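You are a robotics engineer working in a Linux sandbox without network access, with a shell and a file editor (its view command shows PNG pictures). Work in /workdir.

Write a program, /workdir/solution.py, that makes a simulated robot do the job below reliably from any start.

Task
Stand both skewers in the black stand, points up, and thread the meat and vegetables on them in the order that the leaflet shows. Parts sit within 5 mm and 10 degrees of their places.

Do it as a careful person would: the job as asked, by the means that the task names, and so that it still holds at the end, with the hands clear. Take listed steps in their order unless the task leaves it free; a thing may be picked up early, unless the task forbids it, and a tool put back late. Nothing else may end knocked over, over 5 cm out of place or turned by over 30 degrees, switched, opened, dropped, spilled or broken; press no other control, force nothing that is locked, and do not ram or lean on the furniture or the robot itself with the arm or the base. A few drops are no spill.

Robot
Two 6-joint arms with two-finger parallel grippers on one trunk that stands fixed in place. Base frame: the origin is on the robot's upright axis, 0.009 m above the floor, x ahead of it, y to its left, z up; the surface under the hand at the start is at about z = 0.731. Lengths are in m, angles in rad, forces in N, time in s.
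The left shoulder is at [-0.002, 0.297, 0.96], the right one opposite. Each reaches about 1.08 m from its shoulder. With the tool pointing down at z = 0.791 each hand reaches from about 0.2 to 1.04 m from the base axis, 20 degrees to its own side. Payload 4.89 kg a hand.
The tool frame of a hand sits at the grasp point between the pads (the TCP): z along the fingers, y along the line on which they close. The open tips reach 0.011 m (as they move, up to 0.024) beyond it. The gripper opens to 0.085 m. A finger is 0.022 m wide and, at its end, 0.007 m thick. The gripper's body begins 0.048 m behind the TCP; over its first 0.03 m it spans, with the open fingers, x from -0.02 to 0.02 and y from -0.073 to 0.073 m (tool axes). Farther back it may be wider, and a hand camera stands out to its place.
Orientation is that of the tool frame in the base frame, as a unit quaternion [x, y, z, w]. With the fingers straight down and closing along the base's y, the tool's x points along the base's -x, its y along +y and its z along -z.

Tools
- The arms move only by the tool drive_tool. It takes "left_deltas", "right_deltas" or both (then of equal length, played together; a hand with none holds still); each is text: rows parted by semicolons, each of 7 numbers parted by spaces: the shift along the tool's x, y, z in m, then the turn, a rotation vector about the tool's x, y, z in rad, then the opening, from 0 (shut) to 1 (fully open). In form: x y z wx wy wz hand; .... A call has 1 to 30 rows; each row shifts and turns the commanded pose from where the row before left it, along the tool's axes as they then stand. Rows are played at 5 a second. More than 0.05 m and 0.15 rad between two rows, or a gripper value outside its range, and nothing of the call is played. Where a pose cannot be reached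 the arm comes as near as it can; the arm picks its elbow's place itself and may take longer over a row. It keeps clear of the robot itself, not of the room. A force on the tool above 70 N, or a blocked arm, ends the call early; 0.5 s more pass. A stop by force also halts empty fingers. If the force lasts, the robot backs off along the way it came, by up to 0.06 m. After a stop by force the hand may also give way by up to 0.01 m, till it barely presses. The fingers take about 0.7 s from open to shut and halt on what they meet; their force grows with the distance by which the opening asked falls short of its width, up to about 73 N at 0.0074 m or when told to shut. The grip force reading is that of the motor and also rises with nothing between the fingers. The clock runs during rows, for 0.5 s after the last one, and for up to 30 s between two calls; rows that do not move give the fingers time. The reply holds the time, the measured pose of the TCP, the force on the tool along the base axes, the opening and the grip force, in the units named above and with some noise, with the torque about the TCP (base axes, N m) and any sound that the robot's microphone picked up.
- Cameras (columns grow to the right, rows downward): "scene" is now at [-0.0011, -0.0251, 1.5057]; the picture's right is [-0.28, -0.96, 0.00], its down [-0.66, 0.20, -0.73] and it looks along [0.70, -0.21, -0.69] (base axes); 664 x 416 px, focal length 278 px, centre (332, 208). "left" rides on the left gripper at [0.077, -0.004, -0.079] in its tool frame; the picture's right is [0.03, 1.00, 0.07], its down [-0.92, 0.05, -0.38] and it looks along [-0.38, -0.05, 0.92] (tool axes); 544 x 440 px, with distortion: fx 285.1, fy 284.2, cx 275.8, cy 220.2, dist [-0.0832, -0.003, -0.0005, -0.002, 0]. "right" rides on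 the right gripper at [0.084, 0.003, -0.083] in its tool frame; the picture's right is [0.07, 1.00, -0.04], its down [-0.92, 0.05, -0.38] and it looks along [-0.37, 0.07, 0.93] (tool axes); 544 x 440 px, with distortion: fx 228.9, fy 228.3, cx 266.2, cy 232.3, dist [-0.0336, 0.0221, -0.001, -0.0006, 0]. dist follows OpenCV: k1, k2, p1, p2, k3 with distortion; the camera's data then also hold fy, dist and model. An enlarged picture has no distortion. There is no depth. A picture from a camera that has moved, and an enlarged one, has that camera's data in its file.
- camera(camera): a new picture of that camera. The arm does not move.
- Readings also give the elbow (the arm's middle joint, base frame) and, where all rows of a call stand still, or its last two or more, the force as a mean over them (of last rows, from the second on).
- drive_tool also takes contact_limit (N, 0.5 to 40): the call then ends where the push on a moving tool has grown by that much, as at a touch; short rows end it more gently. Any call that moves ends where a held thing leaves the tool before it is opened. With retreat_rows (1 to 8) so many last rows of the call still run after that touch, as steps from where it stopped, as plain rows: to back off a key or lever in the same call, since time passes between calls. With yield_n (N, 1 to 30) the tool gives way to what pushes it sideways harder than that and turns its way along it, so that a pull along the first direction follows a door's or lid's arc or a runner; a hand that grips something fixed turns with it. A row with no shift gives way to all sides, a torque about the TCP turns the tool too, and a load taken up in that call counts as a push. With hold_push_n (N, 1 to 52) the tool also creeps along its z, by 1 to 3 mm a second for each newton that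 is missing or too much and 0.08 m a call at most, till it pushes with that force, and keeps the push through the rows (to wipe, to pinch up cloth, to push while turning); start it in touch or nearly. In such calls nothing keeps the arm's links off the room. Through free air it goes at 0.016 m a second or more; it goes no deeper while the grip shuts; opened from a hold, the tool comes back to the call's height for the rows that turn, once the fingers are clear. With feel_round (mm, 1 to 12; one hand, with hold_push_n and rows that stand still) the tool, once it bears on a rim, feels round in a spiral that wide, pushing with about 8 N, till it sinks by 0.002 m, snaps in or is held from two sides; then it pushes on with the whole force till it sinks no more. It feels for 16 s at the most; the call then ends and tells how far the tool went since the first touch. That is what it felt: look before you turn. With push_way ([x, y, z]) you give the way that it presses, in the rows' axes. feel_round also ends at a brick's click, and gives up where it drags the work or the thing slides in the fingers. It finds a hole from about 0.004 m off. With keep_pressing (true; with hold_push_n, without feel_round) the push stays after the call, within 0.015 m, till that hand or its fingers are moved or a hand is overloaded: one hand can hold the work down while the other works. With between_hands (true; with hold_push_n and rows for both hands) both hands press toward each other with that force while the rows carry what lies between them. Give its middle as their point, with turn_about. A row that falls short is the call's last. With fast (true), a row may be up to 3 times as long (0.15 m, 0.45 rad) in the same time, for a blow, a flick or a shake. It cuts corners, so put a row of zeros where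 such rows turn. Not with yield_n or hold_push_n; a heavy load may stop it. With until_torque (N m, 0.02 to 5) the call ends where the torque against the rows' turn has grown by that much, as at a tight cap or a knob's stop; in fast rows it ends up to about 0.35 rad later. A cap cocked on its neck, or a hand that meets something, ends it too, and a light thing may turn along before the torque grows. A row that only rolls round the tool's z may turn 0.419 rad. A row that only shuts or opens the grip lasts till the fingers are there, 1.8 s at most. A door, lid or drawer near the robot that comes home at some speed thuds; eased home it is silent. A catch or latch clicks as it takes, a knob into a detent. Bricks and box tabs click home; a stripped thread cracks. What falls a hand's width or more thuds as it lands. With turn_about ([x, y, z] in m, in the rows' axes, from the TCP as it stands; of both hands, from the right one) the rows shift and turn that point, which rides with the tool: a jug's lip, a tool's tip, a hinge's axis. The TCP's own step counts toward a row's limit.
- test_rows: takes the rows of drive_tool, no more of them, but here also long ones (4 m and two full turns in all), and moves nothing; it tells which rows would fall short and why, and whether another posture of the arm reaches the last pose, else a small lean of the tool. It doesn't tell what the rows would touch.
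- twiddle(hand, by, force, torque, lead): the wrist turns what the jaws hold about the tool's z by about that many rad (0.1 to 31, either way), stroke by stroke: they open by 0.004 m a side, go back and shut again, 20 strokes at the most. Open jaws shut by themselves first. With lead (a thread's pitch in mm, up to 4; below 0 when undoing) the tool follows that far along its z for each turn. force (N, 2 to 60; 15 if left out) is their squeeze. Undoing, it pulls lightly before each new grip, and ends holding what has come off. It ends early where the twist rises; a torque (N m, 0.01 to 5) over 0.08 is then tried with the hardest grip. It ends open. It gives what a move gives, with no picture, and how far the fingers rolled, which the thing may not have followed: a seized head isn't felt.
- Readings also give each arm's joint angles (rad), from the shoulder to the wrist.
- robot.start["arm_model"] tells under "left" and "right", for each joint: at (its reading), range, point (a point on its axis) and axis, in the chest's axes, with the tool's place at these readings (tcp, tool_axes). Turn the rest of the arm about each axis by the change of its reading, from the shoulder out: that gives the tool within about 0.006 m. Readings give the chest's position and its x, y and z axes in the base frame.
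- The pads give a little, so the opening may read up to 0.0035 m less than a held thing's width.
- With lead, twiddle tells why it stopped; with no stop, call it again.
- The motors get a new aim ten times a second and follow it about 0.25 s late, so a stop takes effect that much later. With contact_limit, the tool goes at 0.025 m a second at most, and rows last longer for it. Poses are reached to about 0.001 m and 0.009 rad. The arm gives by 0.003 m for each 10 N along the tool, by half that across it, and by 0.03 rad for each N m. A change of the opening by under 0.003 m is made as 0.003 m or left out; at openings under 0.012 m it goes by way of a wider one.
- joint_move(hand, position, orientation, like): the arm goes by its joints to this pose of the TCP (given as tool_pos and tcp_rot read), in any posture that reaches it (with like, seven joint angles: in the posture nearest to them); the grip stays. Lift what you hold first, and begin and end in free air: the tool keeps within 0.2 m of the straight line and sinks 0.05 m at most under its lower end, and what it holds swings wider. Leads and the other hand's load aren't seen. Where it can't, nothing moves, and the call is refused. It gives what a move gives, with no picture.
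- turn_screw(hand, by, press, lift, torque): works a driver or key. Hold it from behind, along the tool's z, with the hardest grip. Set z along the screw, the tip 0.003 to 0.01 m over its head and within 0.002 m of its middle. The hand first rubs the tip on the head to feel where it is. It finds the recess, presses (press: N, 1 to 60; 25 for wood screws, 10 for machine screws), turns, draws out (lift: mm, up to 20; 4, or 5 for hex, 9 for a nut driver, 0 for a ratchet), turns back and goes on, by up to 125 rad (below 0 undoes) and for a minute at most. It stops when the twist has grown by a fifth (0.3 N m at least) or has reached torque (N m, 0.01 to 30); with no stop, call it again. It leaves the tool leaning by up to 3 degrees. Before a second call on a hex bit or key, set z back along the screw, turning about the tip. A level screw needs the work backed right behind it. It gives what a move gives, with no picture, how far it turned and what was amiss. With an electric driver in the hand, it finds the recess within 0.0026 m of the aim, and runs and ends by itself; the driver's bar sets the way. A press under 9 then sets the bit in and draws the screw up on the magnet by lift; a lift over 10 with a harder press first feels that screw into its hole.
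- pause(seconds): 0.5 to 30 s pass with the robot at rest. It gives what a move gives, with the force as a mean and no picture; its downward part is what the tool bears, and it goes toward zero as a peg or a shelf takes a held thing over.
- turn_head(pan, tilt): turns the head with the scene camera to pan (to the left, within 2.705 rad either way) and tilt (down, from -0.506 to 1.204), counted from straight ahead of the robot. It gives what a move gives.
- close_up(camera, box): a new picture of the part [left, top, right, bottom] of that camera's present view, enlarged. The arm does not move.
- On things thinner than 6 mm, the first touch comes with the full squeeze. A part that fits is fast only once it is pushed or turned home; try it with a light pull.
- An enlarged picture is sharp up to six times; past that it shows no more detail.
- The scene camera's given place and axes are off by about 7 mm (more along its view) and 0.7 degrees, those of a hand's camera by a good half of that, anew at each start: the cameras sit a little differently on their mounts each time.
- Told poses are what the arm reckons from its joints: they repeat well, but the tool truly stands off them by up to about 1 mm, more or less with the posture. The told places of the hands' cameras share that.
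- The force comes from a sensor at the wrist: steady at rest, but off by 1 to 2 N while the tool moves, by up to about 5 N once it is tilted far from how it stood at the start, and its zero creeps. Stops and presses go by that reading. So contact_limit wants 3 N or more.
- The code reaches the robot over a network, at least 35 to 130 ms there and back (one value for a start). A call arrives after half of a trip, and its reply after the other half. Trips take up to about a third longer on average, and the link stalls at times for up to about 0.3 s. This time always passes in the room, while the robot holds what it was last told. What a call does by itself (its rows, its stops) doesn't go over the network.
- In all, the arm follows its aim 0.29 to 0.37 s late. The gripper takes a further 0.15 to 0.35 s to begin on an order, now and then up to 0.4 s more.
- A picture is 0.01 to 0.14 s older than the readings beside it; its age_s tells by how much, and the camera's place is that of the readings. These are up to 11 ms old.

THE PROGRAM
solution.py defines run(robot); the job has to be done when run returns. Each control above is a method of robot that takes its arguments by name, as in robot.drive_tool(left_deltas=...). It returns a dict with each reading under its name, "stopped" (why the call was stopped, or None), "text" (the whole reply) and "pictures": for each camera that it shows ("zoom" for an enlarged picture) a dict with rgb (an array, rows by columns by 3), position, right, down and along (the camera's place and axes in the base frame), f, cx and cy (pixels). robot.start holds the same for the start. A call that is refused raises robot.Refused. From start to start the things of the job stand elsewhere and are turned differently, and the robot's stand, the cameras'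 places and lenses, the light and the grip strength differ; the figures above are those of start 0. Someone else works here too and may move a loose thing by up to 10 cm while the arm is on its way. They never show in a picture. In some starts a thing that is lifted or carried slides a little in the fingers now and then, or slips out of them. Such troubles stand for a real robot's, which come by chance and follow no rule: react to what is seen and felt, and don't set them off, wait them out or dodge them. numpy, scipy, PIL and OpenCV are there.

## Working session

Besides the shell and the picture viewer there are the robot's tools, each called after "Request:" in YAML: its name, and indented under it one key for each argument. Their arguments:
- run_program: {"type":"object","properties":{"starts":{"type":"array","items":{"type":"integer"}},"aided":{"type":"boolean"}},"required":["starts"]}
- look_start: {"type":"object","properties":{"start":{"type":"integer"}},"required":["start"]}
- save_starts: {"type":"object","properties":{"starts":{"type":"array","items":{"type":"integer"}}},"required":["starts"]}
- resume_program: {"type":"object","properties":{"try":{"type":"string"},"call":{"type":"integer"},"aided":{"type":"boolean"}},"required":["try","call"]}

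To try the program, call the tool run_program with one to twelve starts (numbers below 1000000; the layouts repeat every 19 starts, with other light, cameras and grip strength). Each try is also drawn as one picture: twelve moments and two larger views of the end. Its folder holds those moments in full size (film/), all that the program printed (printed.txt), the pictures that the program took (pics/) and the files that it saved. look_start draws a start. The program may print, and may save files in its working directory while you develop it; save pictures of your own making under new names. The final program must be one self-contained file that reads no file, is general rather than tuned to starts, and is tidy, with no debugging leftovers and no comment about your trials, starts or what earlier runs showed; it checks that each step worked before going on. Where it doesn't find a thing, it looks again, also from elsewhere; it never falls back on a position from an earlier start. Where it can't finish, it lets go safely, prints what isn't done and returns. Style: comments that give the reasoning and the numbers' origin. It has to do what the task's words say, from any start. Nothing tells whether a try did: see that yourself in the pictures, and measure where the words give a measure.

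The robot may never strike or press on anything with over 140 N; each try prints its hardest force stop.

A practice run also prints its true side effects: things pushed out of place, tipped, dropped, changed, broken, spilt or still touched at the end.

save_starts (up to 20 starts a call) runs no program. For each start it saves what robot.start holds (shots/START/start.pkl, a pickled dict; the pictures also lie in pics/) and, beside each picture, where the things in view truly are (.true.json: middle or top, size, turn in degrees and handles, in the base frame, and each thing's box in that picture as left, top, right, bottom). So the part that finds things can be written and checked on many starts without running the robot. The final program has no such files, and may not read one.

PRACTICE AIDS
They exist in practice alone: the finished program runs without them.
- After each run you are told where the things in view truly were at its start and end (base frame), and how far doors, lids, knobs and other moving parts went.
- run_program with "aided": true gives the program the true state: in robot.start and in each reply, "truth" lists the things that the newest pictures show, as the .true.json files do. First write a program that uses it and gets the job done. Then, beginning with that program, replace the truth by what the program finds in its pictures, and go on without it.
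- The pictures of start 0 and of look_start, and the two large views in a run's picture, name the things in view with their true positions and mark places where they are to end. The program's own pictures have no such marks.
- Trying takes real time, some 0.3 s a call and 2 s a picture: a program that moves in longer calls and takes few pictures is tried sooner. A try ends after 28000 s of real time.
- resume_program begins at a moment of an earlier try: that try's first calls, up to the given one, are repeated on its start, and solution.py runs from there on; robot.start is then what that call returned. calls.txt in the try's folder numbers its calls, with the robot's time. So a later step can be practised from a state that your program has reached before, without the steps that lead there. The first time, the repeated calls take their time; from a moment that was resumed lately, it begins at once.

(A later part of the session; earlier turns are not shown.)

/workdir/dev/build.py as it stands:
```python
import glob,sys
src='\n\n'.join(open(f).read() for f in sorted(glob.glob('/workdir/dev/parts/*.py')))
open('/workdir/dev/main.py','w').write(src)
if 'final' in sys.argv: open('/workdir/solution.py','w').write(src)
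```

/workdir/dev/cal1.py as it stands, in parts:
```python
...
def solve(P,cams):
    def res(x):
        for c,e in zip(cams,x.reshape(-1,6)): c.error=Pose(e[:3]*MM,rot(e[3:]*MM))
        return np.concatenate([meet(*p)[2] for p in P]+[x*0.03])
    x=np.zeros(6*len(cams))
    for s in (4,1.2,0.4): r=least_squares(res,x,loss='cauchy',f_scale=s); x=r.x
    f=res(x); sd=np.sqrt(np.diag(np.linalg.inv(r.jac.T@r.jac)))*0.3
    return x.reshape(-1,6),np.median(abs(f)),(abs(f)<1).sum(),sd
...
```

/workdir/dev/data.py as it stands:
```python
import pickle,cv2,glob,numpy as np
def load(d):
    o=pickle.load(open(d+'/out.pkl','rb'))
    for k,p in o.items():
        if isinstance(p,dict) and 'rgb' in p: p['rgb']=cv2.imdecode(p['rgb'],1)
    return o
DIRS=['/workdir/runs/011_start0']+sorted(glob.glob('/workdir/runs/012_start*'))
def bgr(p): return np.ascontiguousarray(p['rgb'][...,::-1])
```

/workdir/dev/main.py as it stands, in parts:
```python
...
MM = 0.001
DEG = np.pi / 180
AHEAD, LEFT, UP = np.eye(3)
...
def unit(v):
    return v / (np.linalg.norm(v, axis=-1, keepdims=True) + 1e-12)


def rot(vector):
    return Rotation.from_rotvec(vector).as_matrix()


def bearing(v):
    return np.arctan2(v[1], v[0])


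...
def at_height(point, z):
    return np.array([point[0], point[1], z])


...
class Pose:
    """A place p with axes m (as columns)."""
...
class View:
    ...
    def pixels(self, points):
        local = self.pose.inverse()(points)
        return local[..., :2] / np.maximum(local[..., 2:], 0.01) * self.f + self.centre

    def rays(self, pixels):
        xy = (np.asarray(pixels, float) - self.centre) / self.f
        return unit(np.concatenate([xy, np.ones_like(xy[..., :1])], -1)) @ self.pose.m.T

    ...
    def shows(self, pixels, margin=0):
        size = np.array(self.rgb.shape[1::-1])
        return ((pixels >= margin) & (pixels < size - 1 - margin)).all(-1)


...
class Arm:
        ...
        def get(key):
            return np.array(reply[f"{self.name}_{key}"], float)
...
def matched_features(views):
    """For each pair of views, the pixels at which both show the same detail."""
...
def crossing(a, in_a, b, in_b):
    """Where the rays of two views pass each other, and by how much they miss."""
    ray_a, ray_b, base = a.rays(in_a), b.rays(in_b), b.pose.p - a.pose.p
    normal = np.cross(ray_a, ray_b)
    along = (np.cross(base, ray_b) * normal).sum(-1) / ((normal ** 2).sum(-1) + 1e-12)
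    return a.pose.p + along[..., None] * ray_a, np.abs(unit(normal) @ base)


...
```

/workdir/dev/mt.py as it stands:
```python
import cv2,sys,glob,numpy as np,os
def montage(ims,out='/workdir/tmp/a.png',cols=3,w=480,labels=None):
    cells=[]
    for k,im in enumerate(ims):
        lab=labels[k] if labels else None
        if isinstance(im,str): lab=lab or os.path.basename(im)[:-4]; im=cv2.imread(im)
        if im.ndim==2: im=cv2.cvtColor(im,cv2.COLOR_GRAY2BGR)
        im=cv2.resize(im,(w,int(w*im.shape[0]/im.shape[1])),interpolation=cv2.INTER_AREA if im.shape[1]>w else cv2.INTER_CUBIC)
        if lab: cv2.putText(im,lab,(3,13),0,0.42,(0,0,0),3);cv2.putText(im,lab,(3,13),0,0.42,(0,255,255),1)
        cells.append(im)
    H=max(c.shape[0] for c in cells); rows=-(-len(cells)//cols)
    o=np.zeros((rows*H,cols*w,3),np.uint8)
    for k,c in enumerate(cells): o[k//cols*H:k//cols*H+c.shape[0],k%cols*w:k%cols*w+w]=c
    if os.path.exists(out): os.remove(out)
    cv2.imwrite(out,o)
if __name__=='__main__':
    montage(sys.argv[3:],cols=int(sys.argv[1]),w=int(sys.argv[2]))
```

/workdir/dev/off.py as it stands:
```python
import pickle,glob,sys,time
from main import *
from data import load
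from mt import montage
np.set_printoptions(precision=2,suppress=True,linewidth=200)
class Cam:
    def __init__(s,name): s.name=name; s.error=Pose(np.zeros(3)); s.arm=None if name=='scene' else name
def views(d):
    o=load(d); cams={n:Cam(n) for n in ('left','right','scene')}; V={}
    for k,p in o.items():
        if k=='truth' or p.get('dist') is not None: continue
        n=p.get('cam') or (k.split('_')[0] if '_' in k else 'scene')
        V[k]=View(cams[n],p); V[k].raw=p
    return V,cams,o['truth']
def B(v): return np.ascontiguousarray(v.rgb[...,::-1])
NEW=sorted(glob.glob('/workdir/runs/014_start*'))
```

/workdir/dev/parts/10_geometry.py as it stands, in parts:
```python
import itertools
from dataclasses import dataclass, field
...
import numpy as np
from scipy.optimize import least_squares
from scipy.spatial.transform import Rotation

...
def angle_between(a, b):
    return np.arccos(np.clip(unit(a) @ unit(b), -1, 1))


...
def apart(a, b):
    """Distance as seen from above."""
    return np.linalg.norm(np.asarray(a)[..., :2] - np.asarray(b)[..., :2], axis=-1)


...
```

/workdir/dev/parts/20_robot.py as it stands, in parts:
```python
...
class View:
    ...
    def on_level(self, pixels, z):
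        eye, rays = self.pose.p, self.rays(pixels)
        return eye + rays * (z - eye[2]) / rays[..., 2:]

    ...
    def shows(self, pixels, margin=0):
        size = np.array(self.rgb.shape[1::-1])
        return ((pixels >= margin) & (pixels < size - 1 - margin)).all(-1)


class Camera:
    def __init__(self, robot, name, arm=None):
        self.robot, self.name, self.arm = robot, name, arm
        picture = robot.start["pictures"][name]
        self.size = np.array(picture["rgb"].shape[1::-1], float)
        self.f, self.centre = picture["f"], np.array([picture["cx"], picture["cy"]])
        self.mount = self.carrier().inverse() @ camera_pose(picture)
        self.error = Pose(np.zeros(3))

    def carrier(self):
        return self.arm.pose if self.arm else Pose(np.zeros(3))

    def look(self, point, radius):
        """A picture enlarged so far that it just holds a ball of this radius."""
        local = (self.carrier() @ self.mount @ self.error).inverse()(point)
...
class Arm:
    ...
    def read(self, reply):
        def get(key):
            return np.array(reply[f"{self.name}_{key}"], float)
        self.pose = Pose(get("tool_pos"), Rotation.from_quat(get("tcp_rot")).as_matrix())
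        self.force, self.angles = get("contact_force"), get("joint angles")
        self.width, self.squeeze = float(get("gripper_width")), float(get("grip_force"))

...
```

```bash
cd /workdir/dev; cat >> off.py <<'E'
def cviews(d):
    V,cams,T=views(d); E=pickle.load(open('/workdir/dev/cal.pkl','rb')).get(d)
    if E:
        for n,c in cams.items(): c.error=Pose(*E[n])
    return V,cams,T
def rectv(v,O,a,b,lim,s,gamma=1,grid=0):
    uu=lim[0]+np.arange(int((lim[1]-lim[0])*s))/s; vv=lim[3]-np.arange(int((lim[3]-lim[2])*s))/s
    X=O+uu[None,:,None]*a*MM+vv[:,None,None]*b*MM; uv=v.pixels(X).astype(np.float32)
    im=(255*(cv2.remap(B(v),uv[...,0],uv[...,1],cv2.INTER_CUBIC)/255.)**gamma).astype(np.uint8)
    if grid:
      for u in range(-500,501,grid):
        x=int((u-lim[0])*s); cv2.putText(im,str(u),(x-10,12),0,0.33,(0,255,255))
        for w in range(-500,501,grid):
            y=int((lim[3]-w)*s); cv2.circle(im,(x,y),1,(0,0,255),-1); cv2.putText(im,str(w),(0,y+4),0,0.33,(0,255,255))
    return im
def tz(T): return min(t['foot_top_z'][0] for t in T if t['tilt']==0)
E
cat > lf.py <<'E'
from off import *
ims=[]
for d in NEW[:6]:
    V,cams,T=cviews(d); vs=[v for k,v in V.items() if '_cal' in k or k in('cards','tile1')]; z=tz(T)
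    X=[]
    for a,ua,b,ub in matched_features(vs):
        p,g=crossing(a,ua,b,ub); X.append(p[(g<1.5*MM)&((a.rays(ua)*b.rays(ub)).sum(1)<0.97)])
    X=np.vstack(X); im=rectv(V['cards'],np.array([1.05,-0.15,z]),-LEFT,AHEAD,(-550,550,-200,250),0.8)
    for p in X[(X[:,2]>z+0.02)&(X[:,2]<z+0.4)]: cv2.circle(im,(int((550-(p[1]+0.15)*1000)*.8),int((250-(p[0]-1.05)*1000)*.8)),1,(255,255-int(min(255,(p[2]-z)*1000)),0),-1)
    ims.append(im)
    Y=X[(X[:,2]>z+0.045)&(X[:,2]<z+0.35)&(X[:,0]<1.35)]; rng=np.random.default_rng(0)
    for k in range(3):
        tri=Y[rng.integers(len(Y),size=(300,3))]; n=unit(np.cross(tri[:,1]-tri[:,0],tri[:,2]-tri[:,0])); on=(abs(Y@n.T-(n*tri[:,0]).sum(1))<0.003)&(abs(n[:,0])>.5); b=on.sum(0).argmax(); I=Y[on[:,b]]
        if len(I)<10: break
        n=np.linalg.svd(I-I.mean(0),full_matrices=False)[2][2]; n*=-np.sign(n[0]); s=unit(np.cross(UP,n))
        print(d[-7:],len(I),'lean %.1f yaw %.1f'%(np.arcsin(n[2])/DEG,bearing(-n)/DEG),np.percentile(I@s,[0,1,99,100]).round(3)*1000,(I[:,2].max()-z).round(3)); Y=Y[abs((Y-I.mean(0))@n)>0.005]
        if len(Y)<10: break
montage(ims,cols=2,w=880)
E
python lf.py
```

```text
start10 2736 lean 30.0 yaw 3.1 [-211. -127.  485.  623.] 0.264
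start10 297 lean 30.2 yaw 3.0 [-214. -208.  663.  698.] 0.263
start10 66 lean 29.8 yaw 3.2 [ -5.  -5. 512. 560.] 0.249
start12 1441 lean 29.7 yaw -1.0 [-282. -200.  448.  464.] 0.262
start12 1172 lean 30.3 yaw 6.9 [-190. -172.  168.  391.] 0.261
start12 198 lean 29.3 yaw 7.4 [-162. -105.  173.  184.] 0.257
start13 1884 lean 29.8 yaw 2.5 [-364. -284.  238.  265.] 0.262
start13 1266 lean 30.1 yaw 13.2 [322. 348. 689. 722.] 0.263
start13 21 lean 23.9 yaw -1.8 [-313. -313.  294.  322.] 0.268
start14 1469 lean 30.0 yaw 11.8 [-138.  -98.  469.  479.] 0.263
start14 1060 lean 29.9 yaw -17.1 [-268. -237.  137.  142.] 0.26
start14 17 lean 45.1 yaw 3.5 [-116. -114.  545.  545.] 0.264
start15 2076 lean 29.9 yaw -2.6 [-79. 216. 540. 585.] 0.261
start15 1340 lean 29.9 yaw -3.6 [-293. -265.  104.  252.] 0.262
start15 23 lean 57.6 yaw -11.6 [-387. -379.  299.  299.] 0.23
start17 1681 lean 30.0 yaw 2.2 [-213. -179.  184.  351.] 0.269
start17 1045 lean 30.0 yaw -17.1 [-72. -63. 310. 316.] 0.261
start17 42 lean 30.3 yaw -4.2 [-147. -147.  334.  334.] 0.265
```

View /workdir/tmp/a.png

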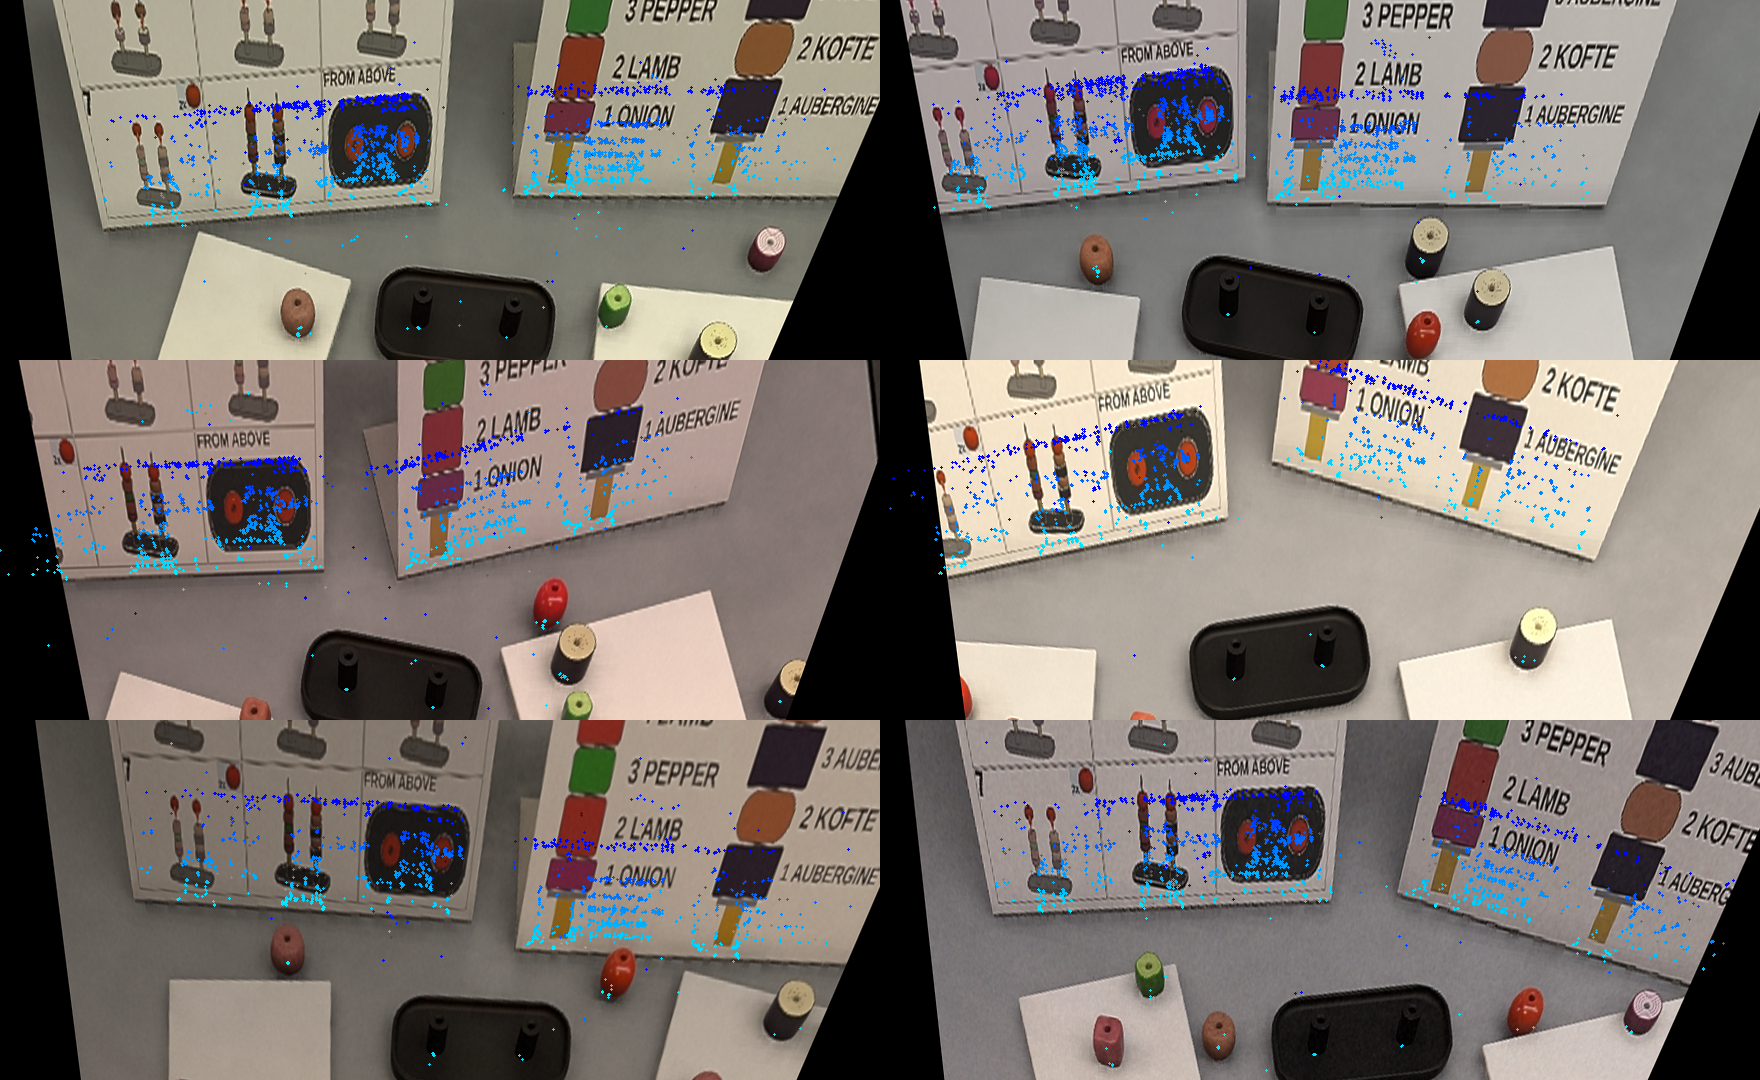

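```bash
cd /workdir/dev
cat > parts/40_fit.py <<'E'
# ---------------------------------------------------------------- fitting shapes to pictures

def sample(image, pixels):
    """The image's values at a two-dimensional array of pixels."""
    pixels = np.asarray(pixels, np.float32)
    return cv2.remap(image, pixels[..., 0], pixels[..., 1], cv2.INTER_LINEAR, borderMode=cv2.BORDER_REPLICATE)


def balanced(view):
    """The picture divided by its commonest near-grey tint, which the table and boards give it."""
    rgb = cv2.GaussianBlur(view.rgb.astype(np.float32), (0, 0), 0.7)
    some = rgb[::4, ::4].reshape(-1, 3)
    bright = some.mean(1)
    pale = (np.ptp(some, axis=1) < 0.36 * bright) & (bright > 0.55 * np.percentile(bright, 75)) & (some.max(1) < 250)
    if pale.sum() < 200:
        return rgb / max(np.median(bright), 1)
    tint = np.median(some[pale] / bright[pale, None], 0)
    return rgb / (tint * np.median(bright[pale])).astype(np.float32)


def outline(view, points, count):
    """Evenly spread points on the outline of a convex body, and its outward normals in the picture."""
    pixels = view.pixels(points)
    hull = cv2.convexHull(pixels.astype(np.float32), returnPoints=False)[:, 0]
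    hull = np.append(hull, hull[0])
    sides = np.diff(pixels[hull], axis=0)
    run = np.append(0, np.cumsum(np.linalg.norm(sides, axis=1)))
    where = np.interp(np.linspace(0, run[-1], count, endpoint=False), run, np.arange(len(hull)))
    side, part = where.astype(int), (where % 1)[:, None]
    return (1 - part) * points[hull[side]] + part * points[hull[side + 1]], unit(sides[side, ::-1] * [1, -1])


def edges_near(view, image, points, normals, reach):
    """How far out from each point the image falls most steeply, and by how much within 2 pixels."""
    scale, pixels = view.scale(points.mean(0)), view.pixels(points)
    half = max(int(2 * reach * scale), 4)
    offsets = np.arange(-half - 2, half + 3) / 2
    profiles = sample(image, pixels[:, None] + offsets[:, None] * normals[:, None])
    falls = profiles[:, :-4] - profiles[:, 4:]
    best = np.argmax((falls * (1 - 0.5 * np.linspace(-1, 1, 2 * half + 1) ** 2))[:, 1:-1], axis=1) + 1
    before, peak, after = (falls[np.arange(len(best)), best + i] for i in (-1, 0, 1))
    fine = np.clip((after - before) / np.maximum(2 * (2 * peak - before - after), 1e-9), -1, 1)
    return (best + fine - half) / 2 / scale, np.maximum(peak, 0) * view.shows(pixels, 2)


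def fit_outline(shape, pose, sights, free, reach):
    """Move a convex shape till its outline lies on the edges of the pictures.

    sights are pairs of a view and an image that is about 1 higher on the thing than around it;
    free tells which of the shifts and turns (base axes) may change; reach is how far off the
    pose may be. Gives the pose and the share of the outline that has an edge on it.
    """
    size = np.abs(shape).max()
    ways = np.diag([1, 1, 1] + [1 / size] * 3)[np.flatnonzero(free)]
    for span in [*np.geomspace(reach, 1.5 * MM, 6), 1.5 * MM]:
        slopes, gaps, trust, slack = [], [], [], []
        for view, image in sights:
            points, normals = outline(view, pose(shape), 72)
            gap, fall = edges_near(view, image, points, normals, span)
            moved = points + MM * (ways[:, None, :3] + np.cross(ways[:, None, 3:], points - pose.p))
            scale = view.scale(pose.p)
            slopes.append(((view.pixels(moved) - view.pixels(points)) * normals).sum(-1).T / (scale * MM))
            gaps.append(gap)
            trust.append(np.clip((fall - 0.04) / 0.1, 0, 1))
            slack.append(np.full(len(gap), np.hypot(0.6 * MM, 0.6 / scale)))  # the food is a little lumpy
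        slopes, gaps, trust, slack = map(np.concatenate, (slopes, gaps, trust, slack))
        step = np.zeros(len(ways))
        for tolerance in (span, span / 2, span / 3, span / 3):
            weighted = slopes.T * trust / (1 + ((gaps - slopes @ step) / tolerance) ** 2)
            step = np.linalg.solve(weighted @ slopes + 0.05 * np.eye(len(ways)), weighted @ gaps)
        move = step @ ways
        pose = Pose(pose.p + move[:3], rot(move[3:]) @ pose.m)
    return pose, float(np.mean(trust * np.exp(-0.5 * ((gaps - slopes @ step) / slack) ** 2)))


def lump(width, height, rounding, squareness=2.0):
    """Points on a solid about z (sizes in mm) with rounded rims; squareness 2 makes it round."""
    turn, rim = np.linspace(0, 2 * np.pi, 40, endpoint=False), np.linspace(0, np.pi / 2, 7)
    ring = np.column_stack([np.cos(turn), np.sin(turn), 0 * turn])
    ring /= np.linalg.norm(ring, squareness, axis=1, keepdims=True)
    return MM * np.vstack([ring * (width / 2 - rounding * (1 - np.cos(a)))
                           + side * UP * (height / 2 - rounding * (1 - np.sin(a))) for a in rim for side in (-1, 1)])


def slab(length, width, corner, height):
    """Points on a plate with rounded corners (sizes in mm) that lies on z = 0, long side along y."""
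    turn = np.linspace(0, np.pi / 2, 10)
    arc = np.column_stack([width / 2 - corner * (1 - np.cos(turn)), length / 2 - corner * (1 - np.sin(turn)),
                           height + 0 * turn])
    return MM * np.vstack([arc * signs for signs in itertools.product((-1, 1), (-1, 1), (0, 1))])
E
python build.py; cat > st1.py <<'E'
from off import *
V,cams,T=cviews(NEW[7]); t=[t for t in T if t['name']=='skewer stand'][0]
P=Pose(at_height(t['centre'],t['foot_top_z'][0]),rot(UP*(t['yaw']+90)*DEG)); 
if P.m[0,0]<0: P=Pose(P.p,P.m@rot(UP*np.pi))
ks=[k for k in V if 'stand' in k]
P2,q=fit_outline(slab(220,110,38,12),P,[(V[k],-balanced(V[k]).mean(2)) for k in ks],[1,1,1,0,0,1],10*MM); print(q,(P2.p-P.p)*1000)
ims=[rectv(V[k],P2.p+0.012*UP,-P2.m[:,1],P2.m[:,0],(-120,120,-75,75),3.5,0.5,10) for k in ('right_stand1','tile1')]
ts=[t for t in T if t['name']=='steel skewer']; c=np.mean([t['centre'] for t in ts],0)
ims+=[rectv(V[k],c,-LEFT,AHEAD,(-130,130,-80,80),3.2,0.8) for k in ('right_rest1','tile1')]
montage(ims,cols=2,w=840)
E
python st1.py
```

```text
0.5609079480233609 [ 0.27 -0.6   0.89]
```

View /workdir/tmp/a.png

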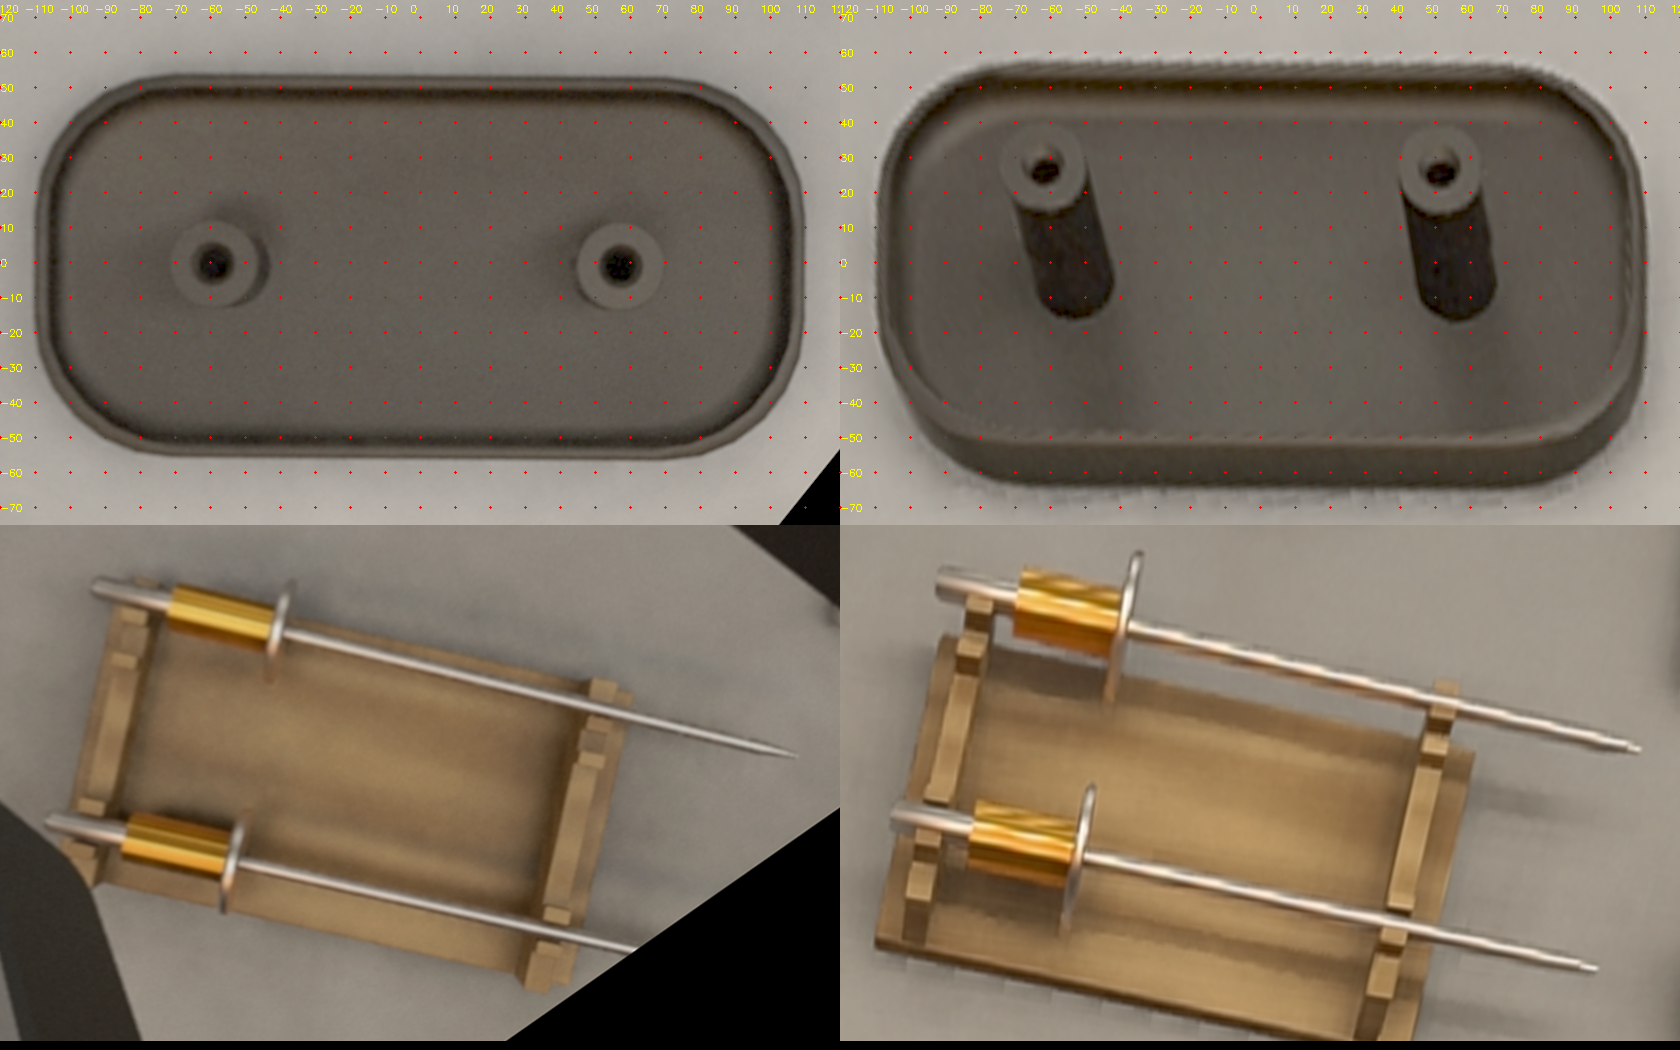

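```bash
cd /workdir/dev; cat > st2.py <<'E'
from off import *
D=[]
for d in NEW:
    V,cams,T=cviews(d); t=[t for t in T if t['name']=='skewer stand'][0]
    P=Pose(at_height(t['centre'],t['foot_top_z'][0]),rot(UP*(t['yaw']+90)*DEG))
    D.append((P,{k:(V[k],-balanced(V[k]).mean(2)) for k in V if 'stand' in k or k=='tile1'}))
def ev(x,sel=lambda k:True,show=False,free=[1,1,1,0,0,1]):
    S=slab(*x); R=[]
    for P,s in D:
        P2,q=fit_outline(S,P,[v for k,v in s.items() if sel(k)],free,6*MM); R.append([*(P2.p-P.p)*1000,q])
    R=np.array(R)
    if show: print(R.mean(0),R.std(0),R[:,3].min())
    return R[:,3].mean()
x=np.array([220,109.5,42,13.])
for st in (1,.4):
  for i in range(4):
    c=[x+np.eye(4)[i]*st*k for k in (-2,-1,0,1,2)]; x=max(c,key=ev)
print(x); ev(x,show=True)
for n in ('right','left','right_stand1','left_stand1','tile1'): print(n); ev(x,lambda k:n in k,True)
E
python st2.py
cat > col.py <<'E'
from off import *
from data import DIRS
import collections
C=collections.defaultdict(list); im=np.full((900,1400,3),255,np.uint8)
for d in DIRS+NEW:
    V,cams,T=cviews(d)
    for k,v in V.items():
        if '_pc' in k and k.endswith('_0') or k.startswith('tile') and d in NEW:
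            b=balanced(v)
            for t in ([v.raw['thing']] if '_pc' in k else T):
                n=t['name'].split()
                if n[-1] not in('round','chunk','tomato','cube','ball','rest','board'): continue
                X=np.array(t['centre']); e=unit((v.pose.p-X)*[1,1,0])
                if n[-1] in('round','chunk'): X=X+e*t['size'][0]/2
                elif n[-1] in('cube','ball','tomato'): X=X+e*0.008
                u=v.pixels(X)
                if not v.shows(u,10): continue
                c=np.median(b[int(u[1])-2:int(u[1])+3,int(u[0])-4:int(u[0])+5].reshape(-1,3),0)
                a=complex(c[0]-(c[1]+c[2])/2,(c[1]-c[2])*.866)/c.sum()
                C[t['name'],k[:4]=='tile'].append([np.angle(a)/DEG,abs(a),c.mean()])
for k,v in sorted(C.items()): print(k,len(v),*np.percentile(v,[0,10,50,90,100],axis=0).T)
E
python col.py
```

```text
[220.  109.9  41.   11. ]
[0.19 0.22 3.31 0.81] [0.6  0.56 0.65 0.09] 0.6477889502519659
right
[0.18 0.44 3.26 0.94] [0.77 0.8  0.36 0.02] 0.9046631940941638
left
[ 0.21 -0.01  2.94  0.93] [0.86 0.58 0.83 0.02] 0.9077608052202114
right_stand1
[0.11 0.38 3.25 0.98] [0.78 0.74 0.38 0.  ] 0.9769390399069269
left_stand1
[ 0.12 -0.01  2.9   0.98] [0.82 0.62 0.92 0.  ] 0.9739558849054529
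tile1
[ 1.56 -0.13  2.1   0.93] [1.51 0.82 0.74 0.02] 0.8894335882994459
('aubergine round', False) 18 [-124.76  -66.28  -42.03    6.67   27.2 ] [0.01 0.01 0.02 0.03 0.04] [0.26 0.29 0.33 0.39 0.56]
('aubergine round', True) 27 [-71.48 -58.06 -41.48  -7.42   8.21] [0.02 0.03 0.05 0.07 0.09] [0.15 0.17 0.22 0.31 0.33]
('green pepper chunk', False) 9 [ 94.25 100.29 105.93 109.64 109.8 ] [0.07 0.08 0.13 0.16 0.21] [0.29 0.3  0.38 0.54 0.61]
('green pepper chunk', True) 15 [ 97.04  98.75 102.86 106.42 107.87] [0.15 0.17 0.22 0.26 0.26] [0.22 0.23 0.3  0.41 0.46]
('kofte ball', False) 18 [ 3.14  6.49 16.06 20.38 22.68] [0.12 0.14 0.16 0.21 0.22] [0.55 0.61 0.83 0.97 1.02]
('kofte ball', True) 28 [ 3.66  4.95 14.4  20.49 23.18] [0.16 0.17 0.2  0.23 0.24] [0.58 0.59 0.75 0.92 1.03]
('lamb cube', False) 18 [-10.34  -8.9    0.09  11.42  12.45] [0.13 0.14 0.18 0.27 0.29] [0.45 0.61 0.86 1.04 1.06]
('lamb cube', True) 30 [-10.76  -7.     1.52  12.47  12.69] [0.22 0.25 0.28 0.36 0.4 ] [0.38 0.39 0.46 0.56 0.59]
('meat board', True) 11 [-54.69 -44.93  21.45  44.36  49.72] [0.   0.   0.01 0.2  0.2 ] [0.51 0.55 1.5  1.69 1.73]
('red onion round', False) 9 [-30.79 -29.85 -16.31  -8.75  -6.59] [0.05 0.07 0.12 0.13 0.13] [0.25 0.31 0.35 0.44 0.44]
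('red onion round', True) 14 [-30.83 -26.99 -14.99 -10.51  -9.79] [0.14 0.15 0.21 0.24 0.26] [0.24 0.25 0.28 0.34 0.38]
('skewer rest', True) 11 [28.21 30.95 34.59 40.37 44.36] [0.13 0.15 0.16 0.19 0.19] [0.83 0.84 0.95 1.08 1.08]
('small tomato', False) 18 [ 2.79  7.37 12.33 17.92 20.99] [0.58 0.6  0.64 0.71 0.71] [0.34 0.38 0.52 0.57 0.6 ]
('small tomato', True) 28 [ 1.01  6.61 10.63 19.22 19.82] [0.53 0.58 0.64 0.71 0.72] [0.39 0.4  0.45 0.49 0.5 ]
('vegetable board', True) 18 [-125.      1.42   46.32  104.86  156.89] [0.   0.   0.01 0.05 0.08] [0.3  0.93 1.38 1.55 1.64]
```

```bash
cd /workdir/dev; python - <<'E'
s=open('parts/40_fit.py').read()
a=s.index("def balanced"); b=s.index("def outline")
s=s[:a]+s[b:]
s=s.replace("np.clip((fall - 0.04) / 0.1, 0, 1)","np.clip((fall - 0.08) / 0.12, 0, 1)")
a=s.index("def lump")
s=s[:a]+'''def search_level(view, image, shape, z, turns, cell, count):
    """The likeliest poses of a convex shape at this height within reach, by the edges along its outline."""
    grid = np.stack(np.meshgrid(*(np.arange(*span, cell) for span in WITHIN_REACH), z, indexing="ij"), -1)[:, :, 0]
    seen = view.shows(view.pixels(grid))
    if seen.sum() < 100:
        return []
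    crop = np.ix_(seen.any(1), seen.any(0))
    grid, seen = grid[crop], seen[crop]
    middle = grid[seen].mean(0)
    flat = sample(cv2.GaussianBlur(image, (0, 0), 0.5 * cell * view.scale(middle)), view.pixels(grid))
    falls = -np.array(np.gradient(flat)) * seen
    pad = int(3 * np.abs(shape).max() / cell) + 2
    falls = np.pad(falls / (np.hypot(*falls) + 0.04), ((0, 0), (pad, pad), (pad, pad)))  # any clear edge counts 1
    scores = np.zeros((len(turns), *seen.shape), np.float32)
    for score, turn in zip(scores, turns):
        rim = view.on_level(view.pixels(outline(view, Pose(middle, turn)(shape), 32)[0]), z) - middle
        normals = unit(np.cross(np.roll(rim, -1, 0) - np.roll(rim, 1, 0), UP))
        normals = (normals * np.sign((normals * rim).sum()) / len(rim)).astype(np.float32)
        for (i, j), normal in zip(np.clip(np.rint(rim[:, :2] / cell).astype(int) + pad, 0, 2 * pad), normals):
            window = falls[:, i:i + seen.shape[0], j:j + seen.shape[1]]
            score += window[0] * normal[0] + window[1] * normal[1]
    best = scores.max(0)
    peaks = np.argwhere((best == cv2.dilate(best, np.ones((9, 9)))) & (best > 0.25))
    peaks = sorted(map(tuple, peaks), key=lambda peak: -best[peak])[:count]
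    return [Pose(grid[i, j], turns[scores[:, i, j].argmax()]) for i, j in peaks]


def spins(period, step):
    return [rot(UP * angle * DEG) for angle in np.arange(-period / 2, period / 2, step)]
'''
open('parts/40_fit.py','w').write(s)
s=open('parts/20_robot.py').read()
s=s.replace('''        return ((pixels >= margin) & (pixels < size - 1 - margin)).all(-1)
''','''        return ((pixels >= margin) & (pixels < size - 1 - margin)).all(-1)

    @functools.cached_property
    def colours(self):
        """The picture divided by its commonest near-grey, so that the table is about (1, 1, 1)."""
        rgb = cv2.GaussianBlur(self.rgb.astype(np.float32), (0, 0), 0.7)
        some = rgb[::4, ::4].reshape(-1, 3)
        light = some.mean(1)
        grey = (np.ptp(some, axis=1) < 0.36 * light) & (light > 0.55 * np.percentile(light, 75)) & (some.max(1) < 250)
        if grey.sum() < 200:
            return rgb / max(np.median(light), 1)
        return rgb / (np.median(some[grey] / light[grey, None], 0) * np.median(light[grey]))

    def sight(self, tint):
        """This view, and an image that tells how much of a tint each pixel has."""
        return self, self.colours @ np.float32(tint)
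''')
open('parts/20_robot.py','w').write(s)
s=open('parts/10_geometry.py').read()
s=s.replace("import itertools","import functools\nimport itertools").replace("from scipy.optimize import least_squares\n","")
open('parts/10_geometry.py','w').write(s)
E
cat > parts/15_things.py <<'E'
# ---------------------------------------------------------------- the things of the job

def lump(width, height, rounding, squareness=2.0):
    """Points on a solid about z (sizes in mm) with rounded rims; squareness 2 makes it round."""
    turn, rim = np.linspace(0, 2 * np.pi, 40, endpoint=False), np.linspace(0, np.pi / 2, 7)
    ring = np.column_stack([np.cos(turn), np.sin(turn), 0 * turn])
    ring /= np.linalg.norm(ring, squareness, axis=1, keepdims=True)
    return MM * np.vstack([ring * (width / 2 - rounding * (1 - np.cos(a)))
                           + side * UP * (height / 2 - rounding * (1 - np.sin(a))) for a in rim for side in (-1, 1)])


def slab(length, width, corner, low, high):
    """Points on a level plate with rounded corners (sizes in mm), its long side along y."""
    turn = np.linspace(0, np.pi / 2, 10)
    arc = np.column_stack([width / 2 - corner * (1 - np.cos(turn)), length / 2 - corner * (1 - np.sin(turn)), 0 * turn])
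    return MM * np.vstack([arc * [x, y, 0] + UP * z for x in (-1, 1) for y in (-1, 1) for z in (low, high)])


# Weights for red, green and blue. Those of a hue sum to zero, so grey in any light gives zero.
REDNESS = np.array([1, -0.5, -0.5])
GREENNESS = np.array([-0.5, 1, -0.5])
YELLOWNESS = np.array([0.8, 0.2, -1])
DARKNESS = -np.ones(3) / 3


@dataclass(eq=False)
class Kind:
    """A kind of food. Each piece is alike above and below, with a 7 mm bore along its z."""
    name: str
    shape: np.ndarray
    tint: np.ndarray      # scaled so that the skin stands out from the table by about 1
    hue: tuple            # range of the skin's hue in degrees, red being 0
    saturation: tuple     # range of its chroma over the sum of red, green and blue
    square: bool = False

    @property
    def height(self):
        return np.ptp(self.shape[:, 2])

    @property
    def radius(self):
        return apart(self.shape, UP).max()


ONION = Kind("onion", lump(38.5, 16, 2), REDNESS / 0.17, (-45, -5), (0.04, 0.3))
LAMB = Kind("lamb", lump(33, 28, 5, 4.5), REDNESS / 0.3, (-16, 15), (0.13, 0.42), square=True)
PEPPER = Kind("pepper", lump(32, 20, 3, 3), GREENNESS / 0.2, (80, 135), (0.1, 0.45), square=True)
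TOMATO = Kind("tomato", lump(36.5, 32, 14), REDNESS / 0.6, (-16, 24), (0.45, 1))
AUBERGINE = Kind("aubergine", lump(45.5, 26, 2), DARKNESS / 0.6, (-180, 180), (0, 0.12))
KOFTE = Kind("kofte", lump(40.5, 24, 10), REDNESS / 0.3, (-2, 27), (0.1, 0.32))
KINDS = (ONION, LAMB, PEPPER, TOMATO, AUBERGINE, KOFTE)

# The leaflet's order from the guard up: the lamb shish on the left, the aubergine kebab on the right.
RECIPES = ((ONION, LAMB, PEPPER, LAMB, TOMATO), (AUBERGINE, KOFTE, AUBERGINE, KOFTE, TOMATO))

STAND = slab(220, 110, 41, 3, 14)
BOARDS = (slab(270, 180, 1, 8, 10), slab(200, 180, 1, 8, 10))
BOARD_TOP = 10 * MM
REST = slab(150, 100, 1, 0, 6)

WITHIN_REACH = ((0.5, 1.12), (-1.0, 0.6))  # x and y of the table that a tilted hand can work on
E
python build.py; cat > pc1.py <<'E'
from off import *
import collections
D=collections.defaultdict(list)
def kind_of(t): return next((k for k in KINDS if k.name in t['name']),None)
if __name__=='__main__':
  for d in NEW:
    V,cams,T=cviews(d)
    for k,v in V.items():
        if '_pc' in k and k.endswith('_0') and v.raw['thing']['tilt']<2:
            t=v.raw['thing']; K=kind_of(t); D[K].append((Pose(np.array(t['centre']),rot(UP*t['yaw']*DEG)),[w.sight(K.tint) for w in (v,V[k[:-1]+'1'])]))
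  X0={ONION:(38.5,16,2,2),LAMB:(33,28,5,4.5),PEPPER:(32,20,3,3),TOMATO:(36.5,32,14,2),AUBERGINE:(45.5,26,2,2),KOFTE:(40.5,24,10,2)}
  for K in KINDS:
    def ev(x,show=False):
        S=lump(*x); R=[]
        for P,s in D[K][:18 if show else 9]:
            P2,q=fit_outline(S,P,s,[1,1,1,show,show,K.square],3*MM); R.append([*(P2.p-P.p)*1000,angle_between(P2.axis,UP)/DEG,q])
        R=np.array(R)
        if show: print(K.name,x,R.mean(0),R.std(0),R[:,4].min().round(2))
        return R[:,4].mean()
    x=np.array(X0[K],float)
    for st in (.8,.3):
        for i in range(3+K.square): x=max([x+np.eye(4)[i]*st*k*[.6,1,1,.5][i] for k in (-1,0,1)],key=ev)
    ev(x,True)
E
time python pc1.py
```

```text
onion [37.84 15.5   2.    2.  ] [ 0.48  0.06 -0.26  2.72  0.94] [0.35 0.81 0.45 1.72 0.03] 0.86
lamb [32.34 28.3   4.7   4.1 ] [0.1  0.01 0.17 2.06 0.82] [0.64 0.75 0.63 0.93 0.04] 0.73
pepper [31.34 19.5   2.7   2.6 ] [0.53 0.23 0.22 4.31 0.75] [0.56 0.59 0.42 2.26 0.06] 0.64
tomato [37.16 32.3  12.9   2.  ] [-0.14  0.2   3.72 30.83  0.68] [0.53 0.52 0.38 3.28 0.02] 0.63
aubergine [45.32 27.1   2.    2.  ] [ 0.36  0.24 -0.31  1.17  0.87] [0.67 0.48 0.31 1.22 0.02] 0.81
kofte [41.16 25.1   8.9   2.  ] [-0.16  0.26  0.45  8.93  0.85] [0.75 0.59 0.57 3.23 0.02] 0.78
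real	0m9.419s
user	0m9.057s
sys	0m0.564s
```

```bash
cd /workdir/dev; cat >> off.py <<'E'
def kind_of(t): return next((k for k in KINDS if k.name in t['name']),None)
def overlay(v,X,half,items,size=220,gamma=1):
    "crop about point X with outlines of point clouds"
    u=v.pixels(X); s=size/(2*half*v.scale(X)); A=np.array([[s,0,size/2-s*u[0]],[0,s,size/2-s*u[1]]])
    im=(255*(cv2.warpAffine(B(v),A,(size,size),flags=cv2.INTER_CUBIC)/255.)**gamma).astype(np.uint8)
    for pts,col in zip(items,itertools.cycle([(255,255,0),(0,255,0),(255,0,255)])):
        for p in v.pixels(outline(v,pts,36)[0] if len(pts)>3 else pts): cv2.circle(im,tuple(np.rint((A[:,:2]@p+A[:,2])*8).astype(int).tolist()),7,col,-1,cv2.LINE_AA,3)
    return im
E
cat > pc2.py <<'E'
from off import *
ims=[]
for K in KINDS:
  n=0
  for d in NEW[3:]:
    V,cams,T=cviews(d)
    for k,v in V.items():
        if '_pc' in k and k.endswith('_0') and v.raw['thing']['tilt']<2 and kind_of(v.raw['thing']) is K and n<(2 if K in(TOMATO,KOFTE) else 1):
            t=v.raw['thing']; P=Pose(np.array(t['centre']),rot(UP*t['yaw']*DEG)); n+=1
            w=[V['tile%d'%i] for i in range(3) if V['tile%d'%i].shows(V['tile%d'%i].pixels(P.p),25)][0]
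            for x in (v,V[k[:-1]+'1'],w):
                P2,q=fit_outline(K.shape,P,[x.sight(K.tint)],[1,1,0,0,0,K.square],3*MM); ims.append(overlay(x,P2.p,0.03,[P2(K.shape)],300))
montage(ims,cols=6,w=300)
E
python pc2.py
```

```text
(no output)
```

View /workdir/tmp/a.png

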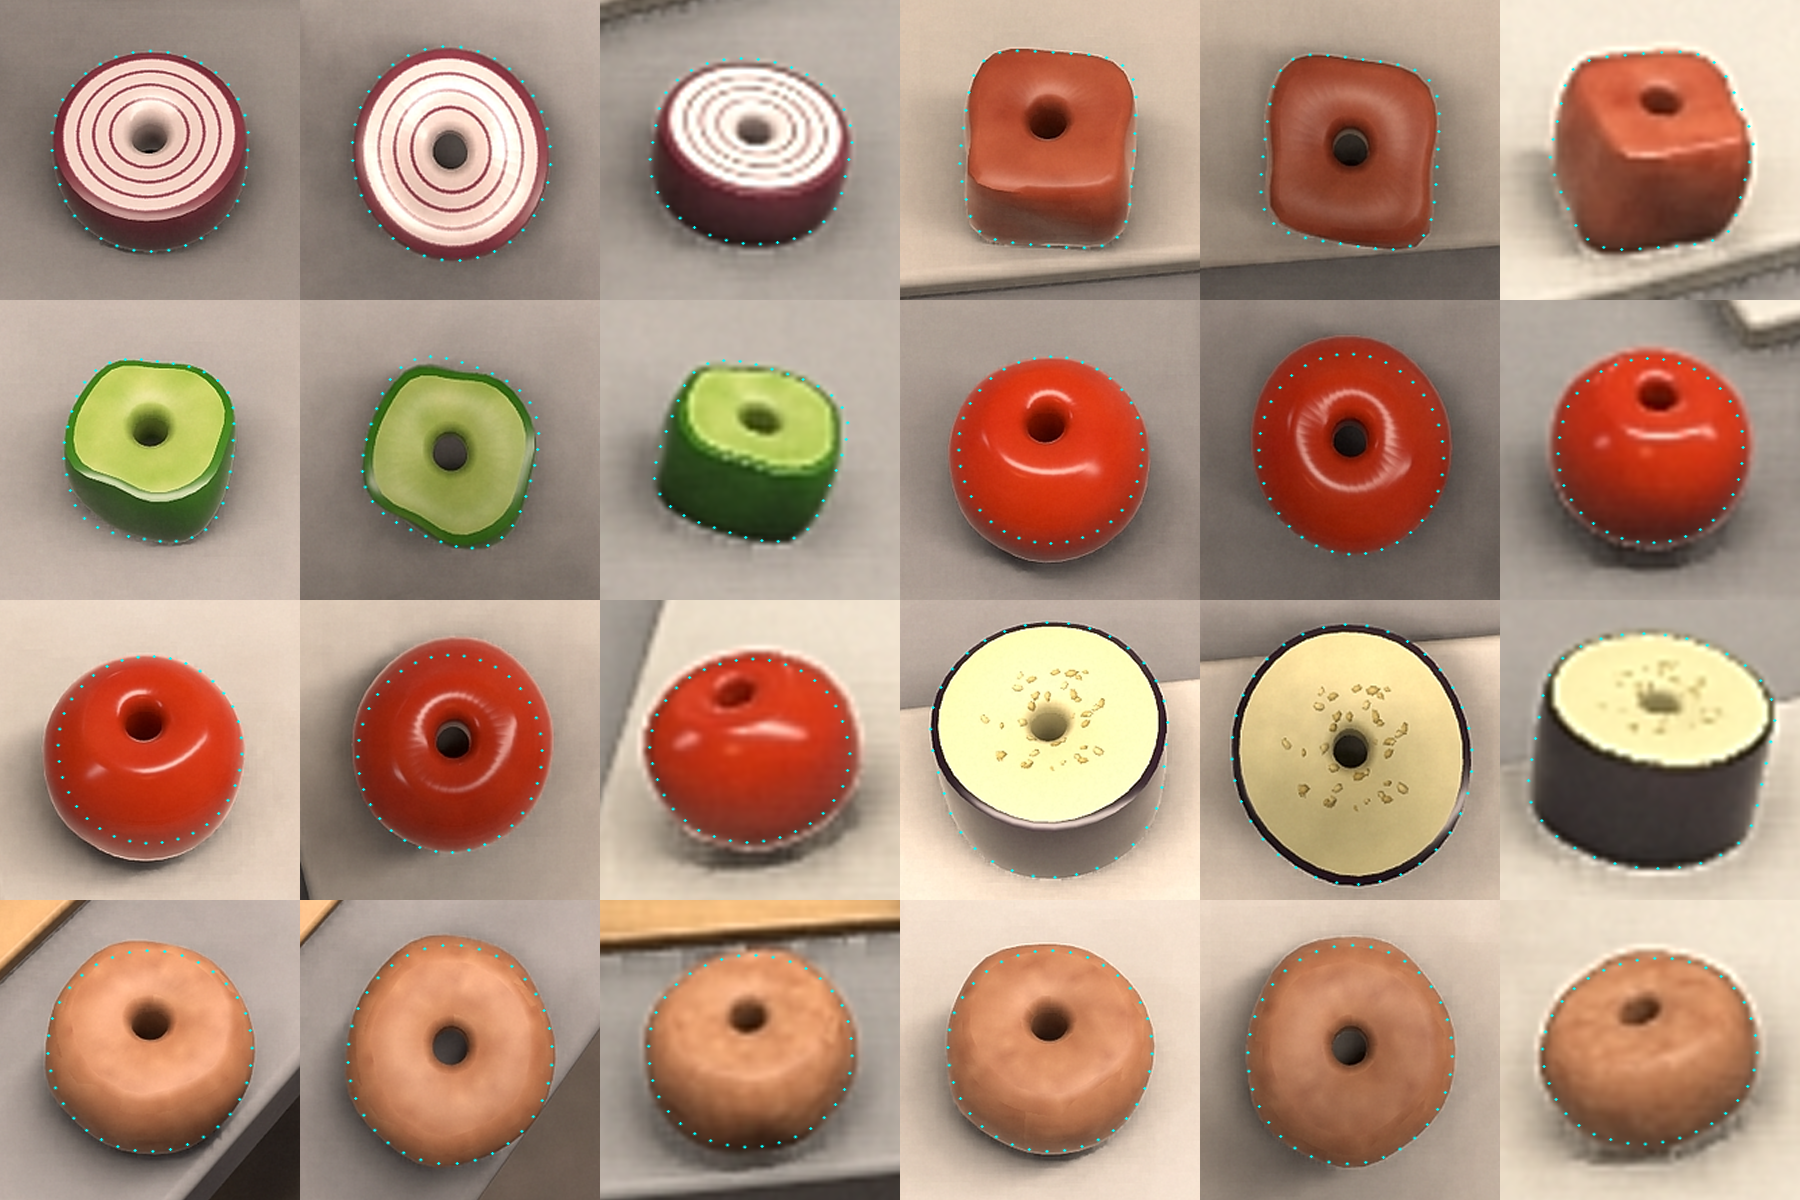

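```bash
cd /workdir/dev; sed -i 's/TOMATO:(36.5,32,14,2)/TOMATO:(40,33,15,2)/; s/KOFTE:(40.5,24,10,2)/KOFTE:(42,25,10,2)/; s/\[1,1,1,show,show,K.square\]/[1,1,show,0,0,K.square]/; s/for st in (.8,.3)/for st in (.8,.8,.3)/' pc1.py; python pc1.py; cat > rs.py <<'E'
from off import *
ims=[]
for d in NEW[1:4]:
    V,cams,T=cviews(d); t=[t for t in T if t['name']=='skewer rest'][0]; m=rot(UP*(t['yaw']+90)*DEG)
    ims.append(rectv(V['right_rest1'],at_height(t['centre'],t['foot_top_z'][0]+0.016),-m[:,1],m[:,0],(-100,160,-70,70),2.5,0.8,20))
montage(ims,cols=3,w=650)
E
python rs.py
```

```text
onion [37.84 15.5   2.    2.  ] [0.37 0.05 0.04 0.   0.94] [0.28 0.77 0.42 0.   0.03] 0.85
lamb [32.34 29.1   5.3   4.1 ] [0.06 0.04 0.29 0.   0.81] [0.57 0.73 0.69 0.   0.04] 0.73
pepper [31.34 20.3   2.7   2.6 ] [ 0.42  0.11 -0.01  0.    0.73] [0.48 0.73 0.22 0.   0.05] 0.63
tomato [39.82 33.3  15.    2.  ] [0.27 0.28 0.   0.   0.94] [0.51 0.52 0.4  0.   0.05] 0.78
aubergine [45.32 26.3   1.7   2.  ] [ 0.33  0.24 -0.18  0.    0.86] [0.57 0.49 0.37 0.   0.03] 0.77
kofte [41.52 25.5   9.7   2.  ] [-0.03  0.19 -0.14  0.    0.84] [0.75 0.58 0.5  0.   0.02] 0.77
```

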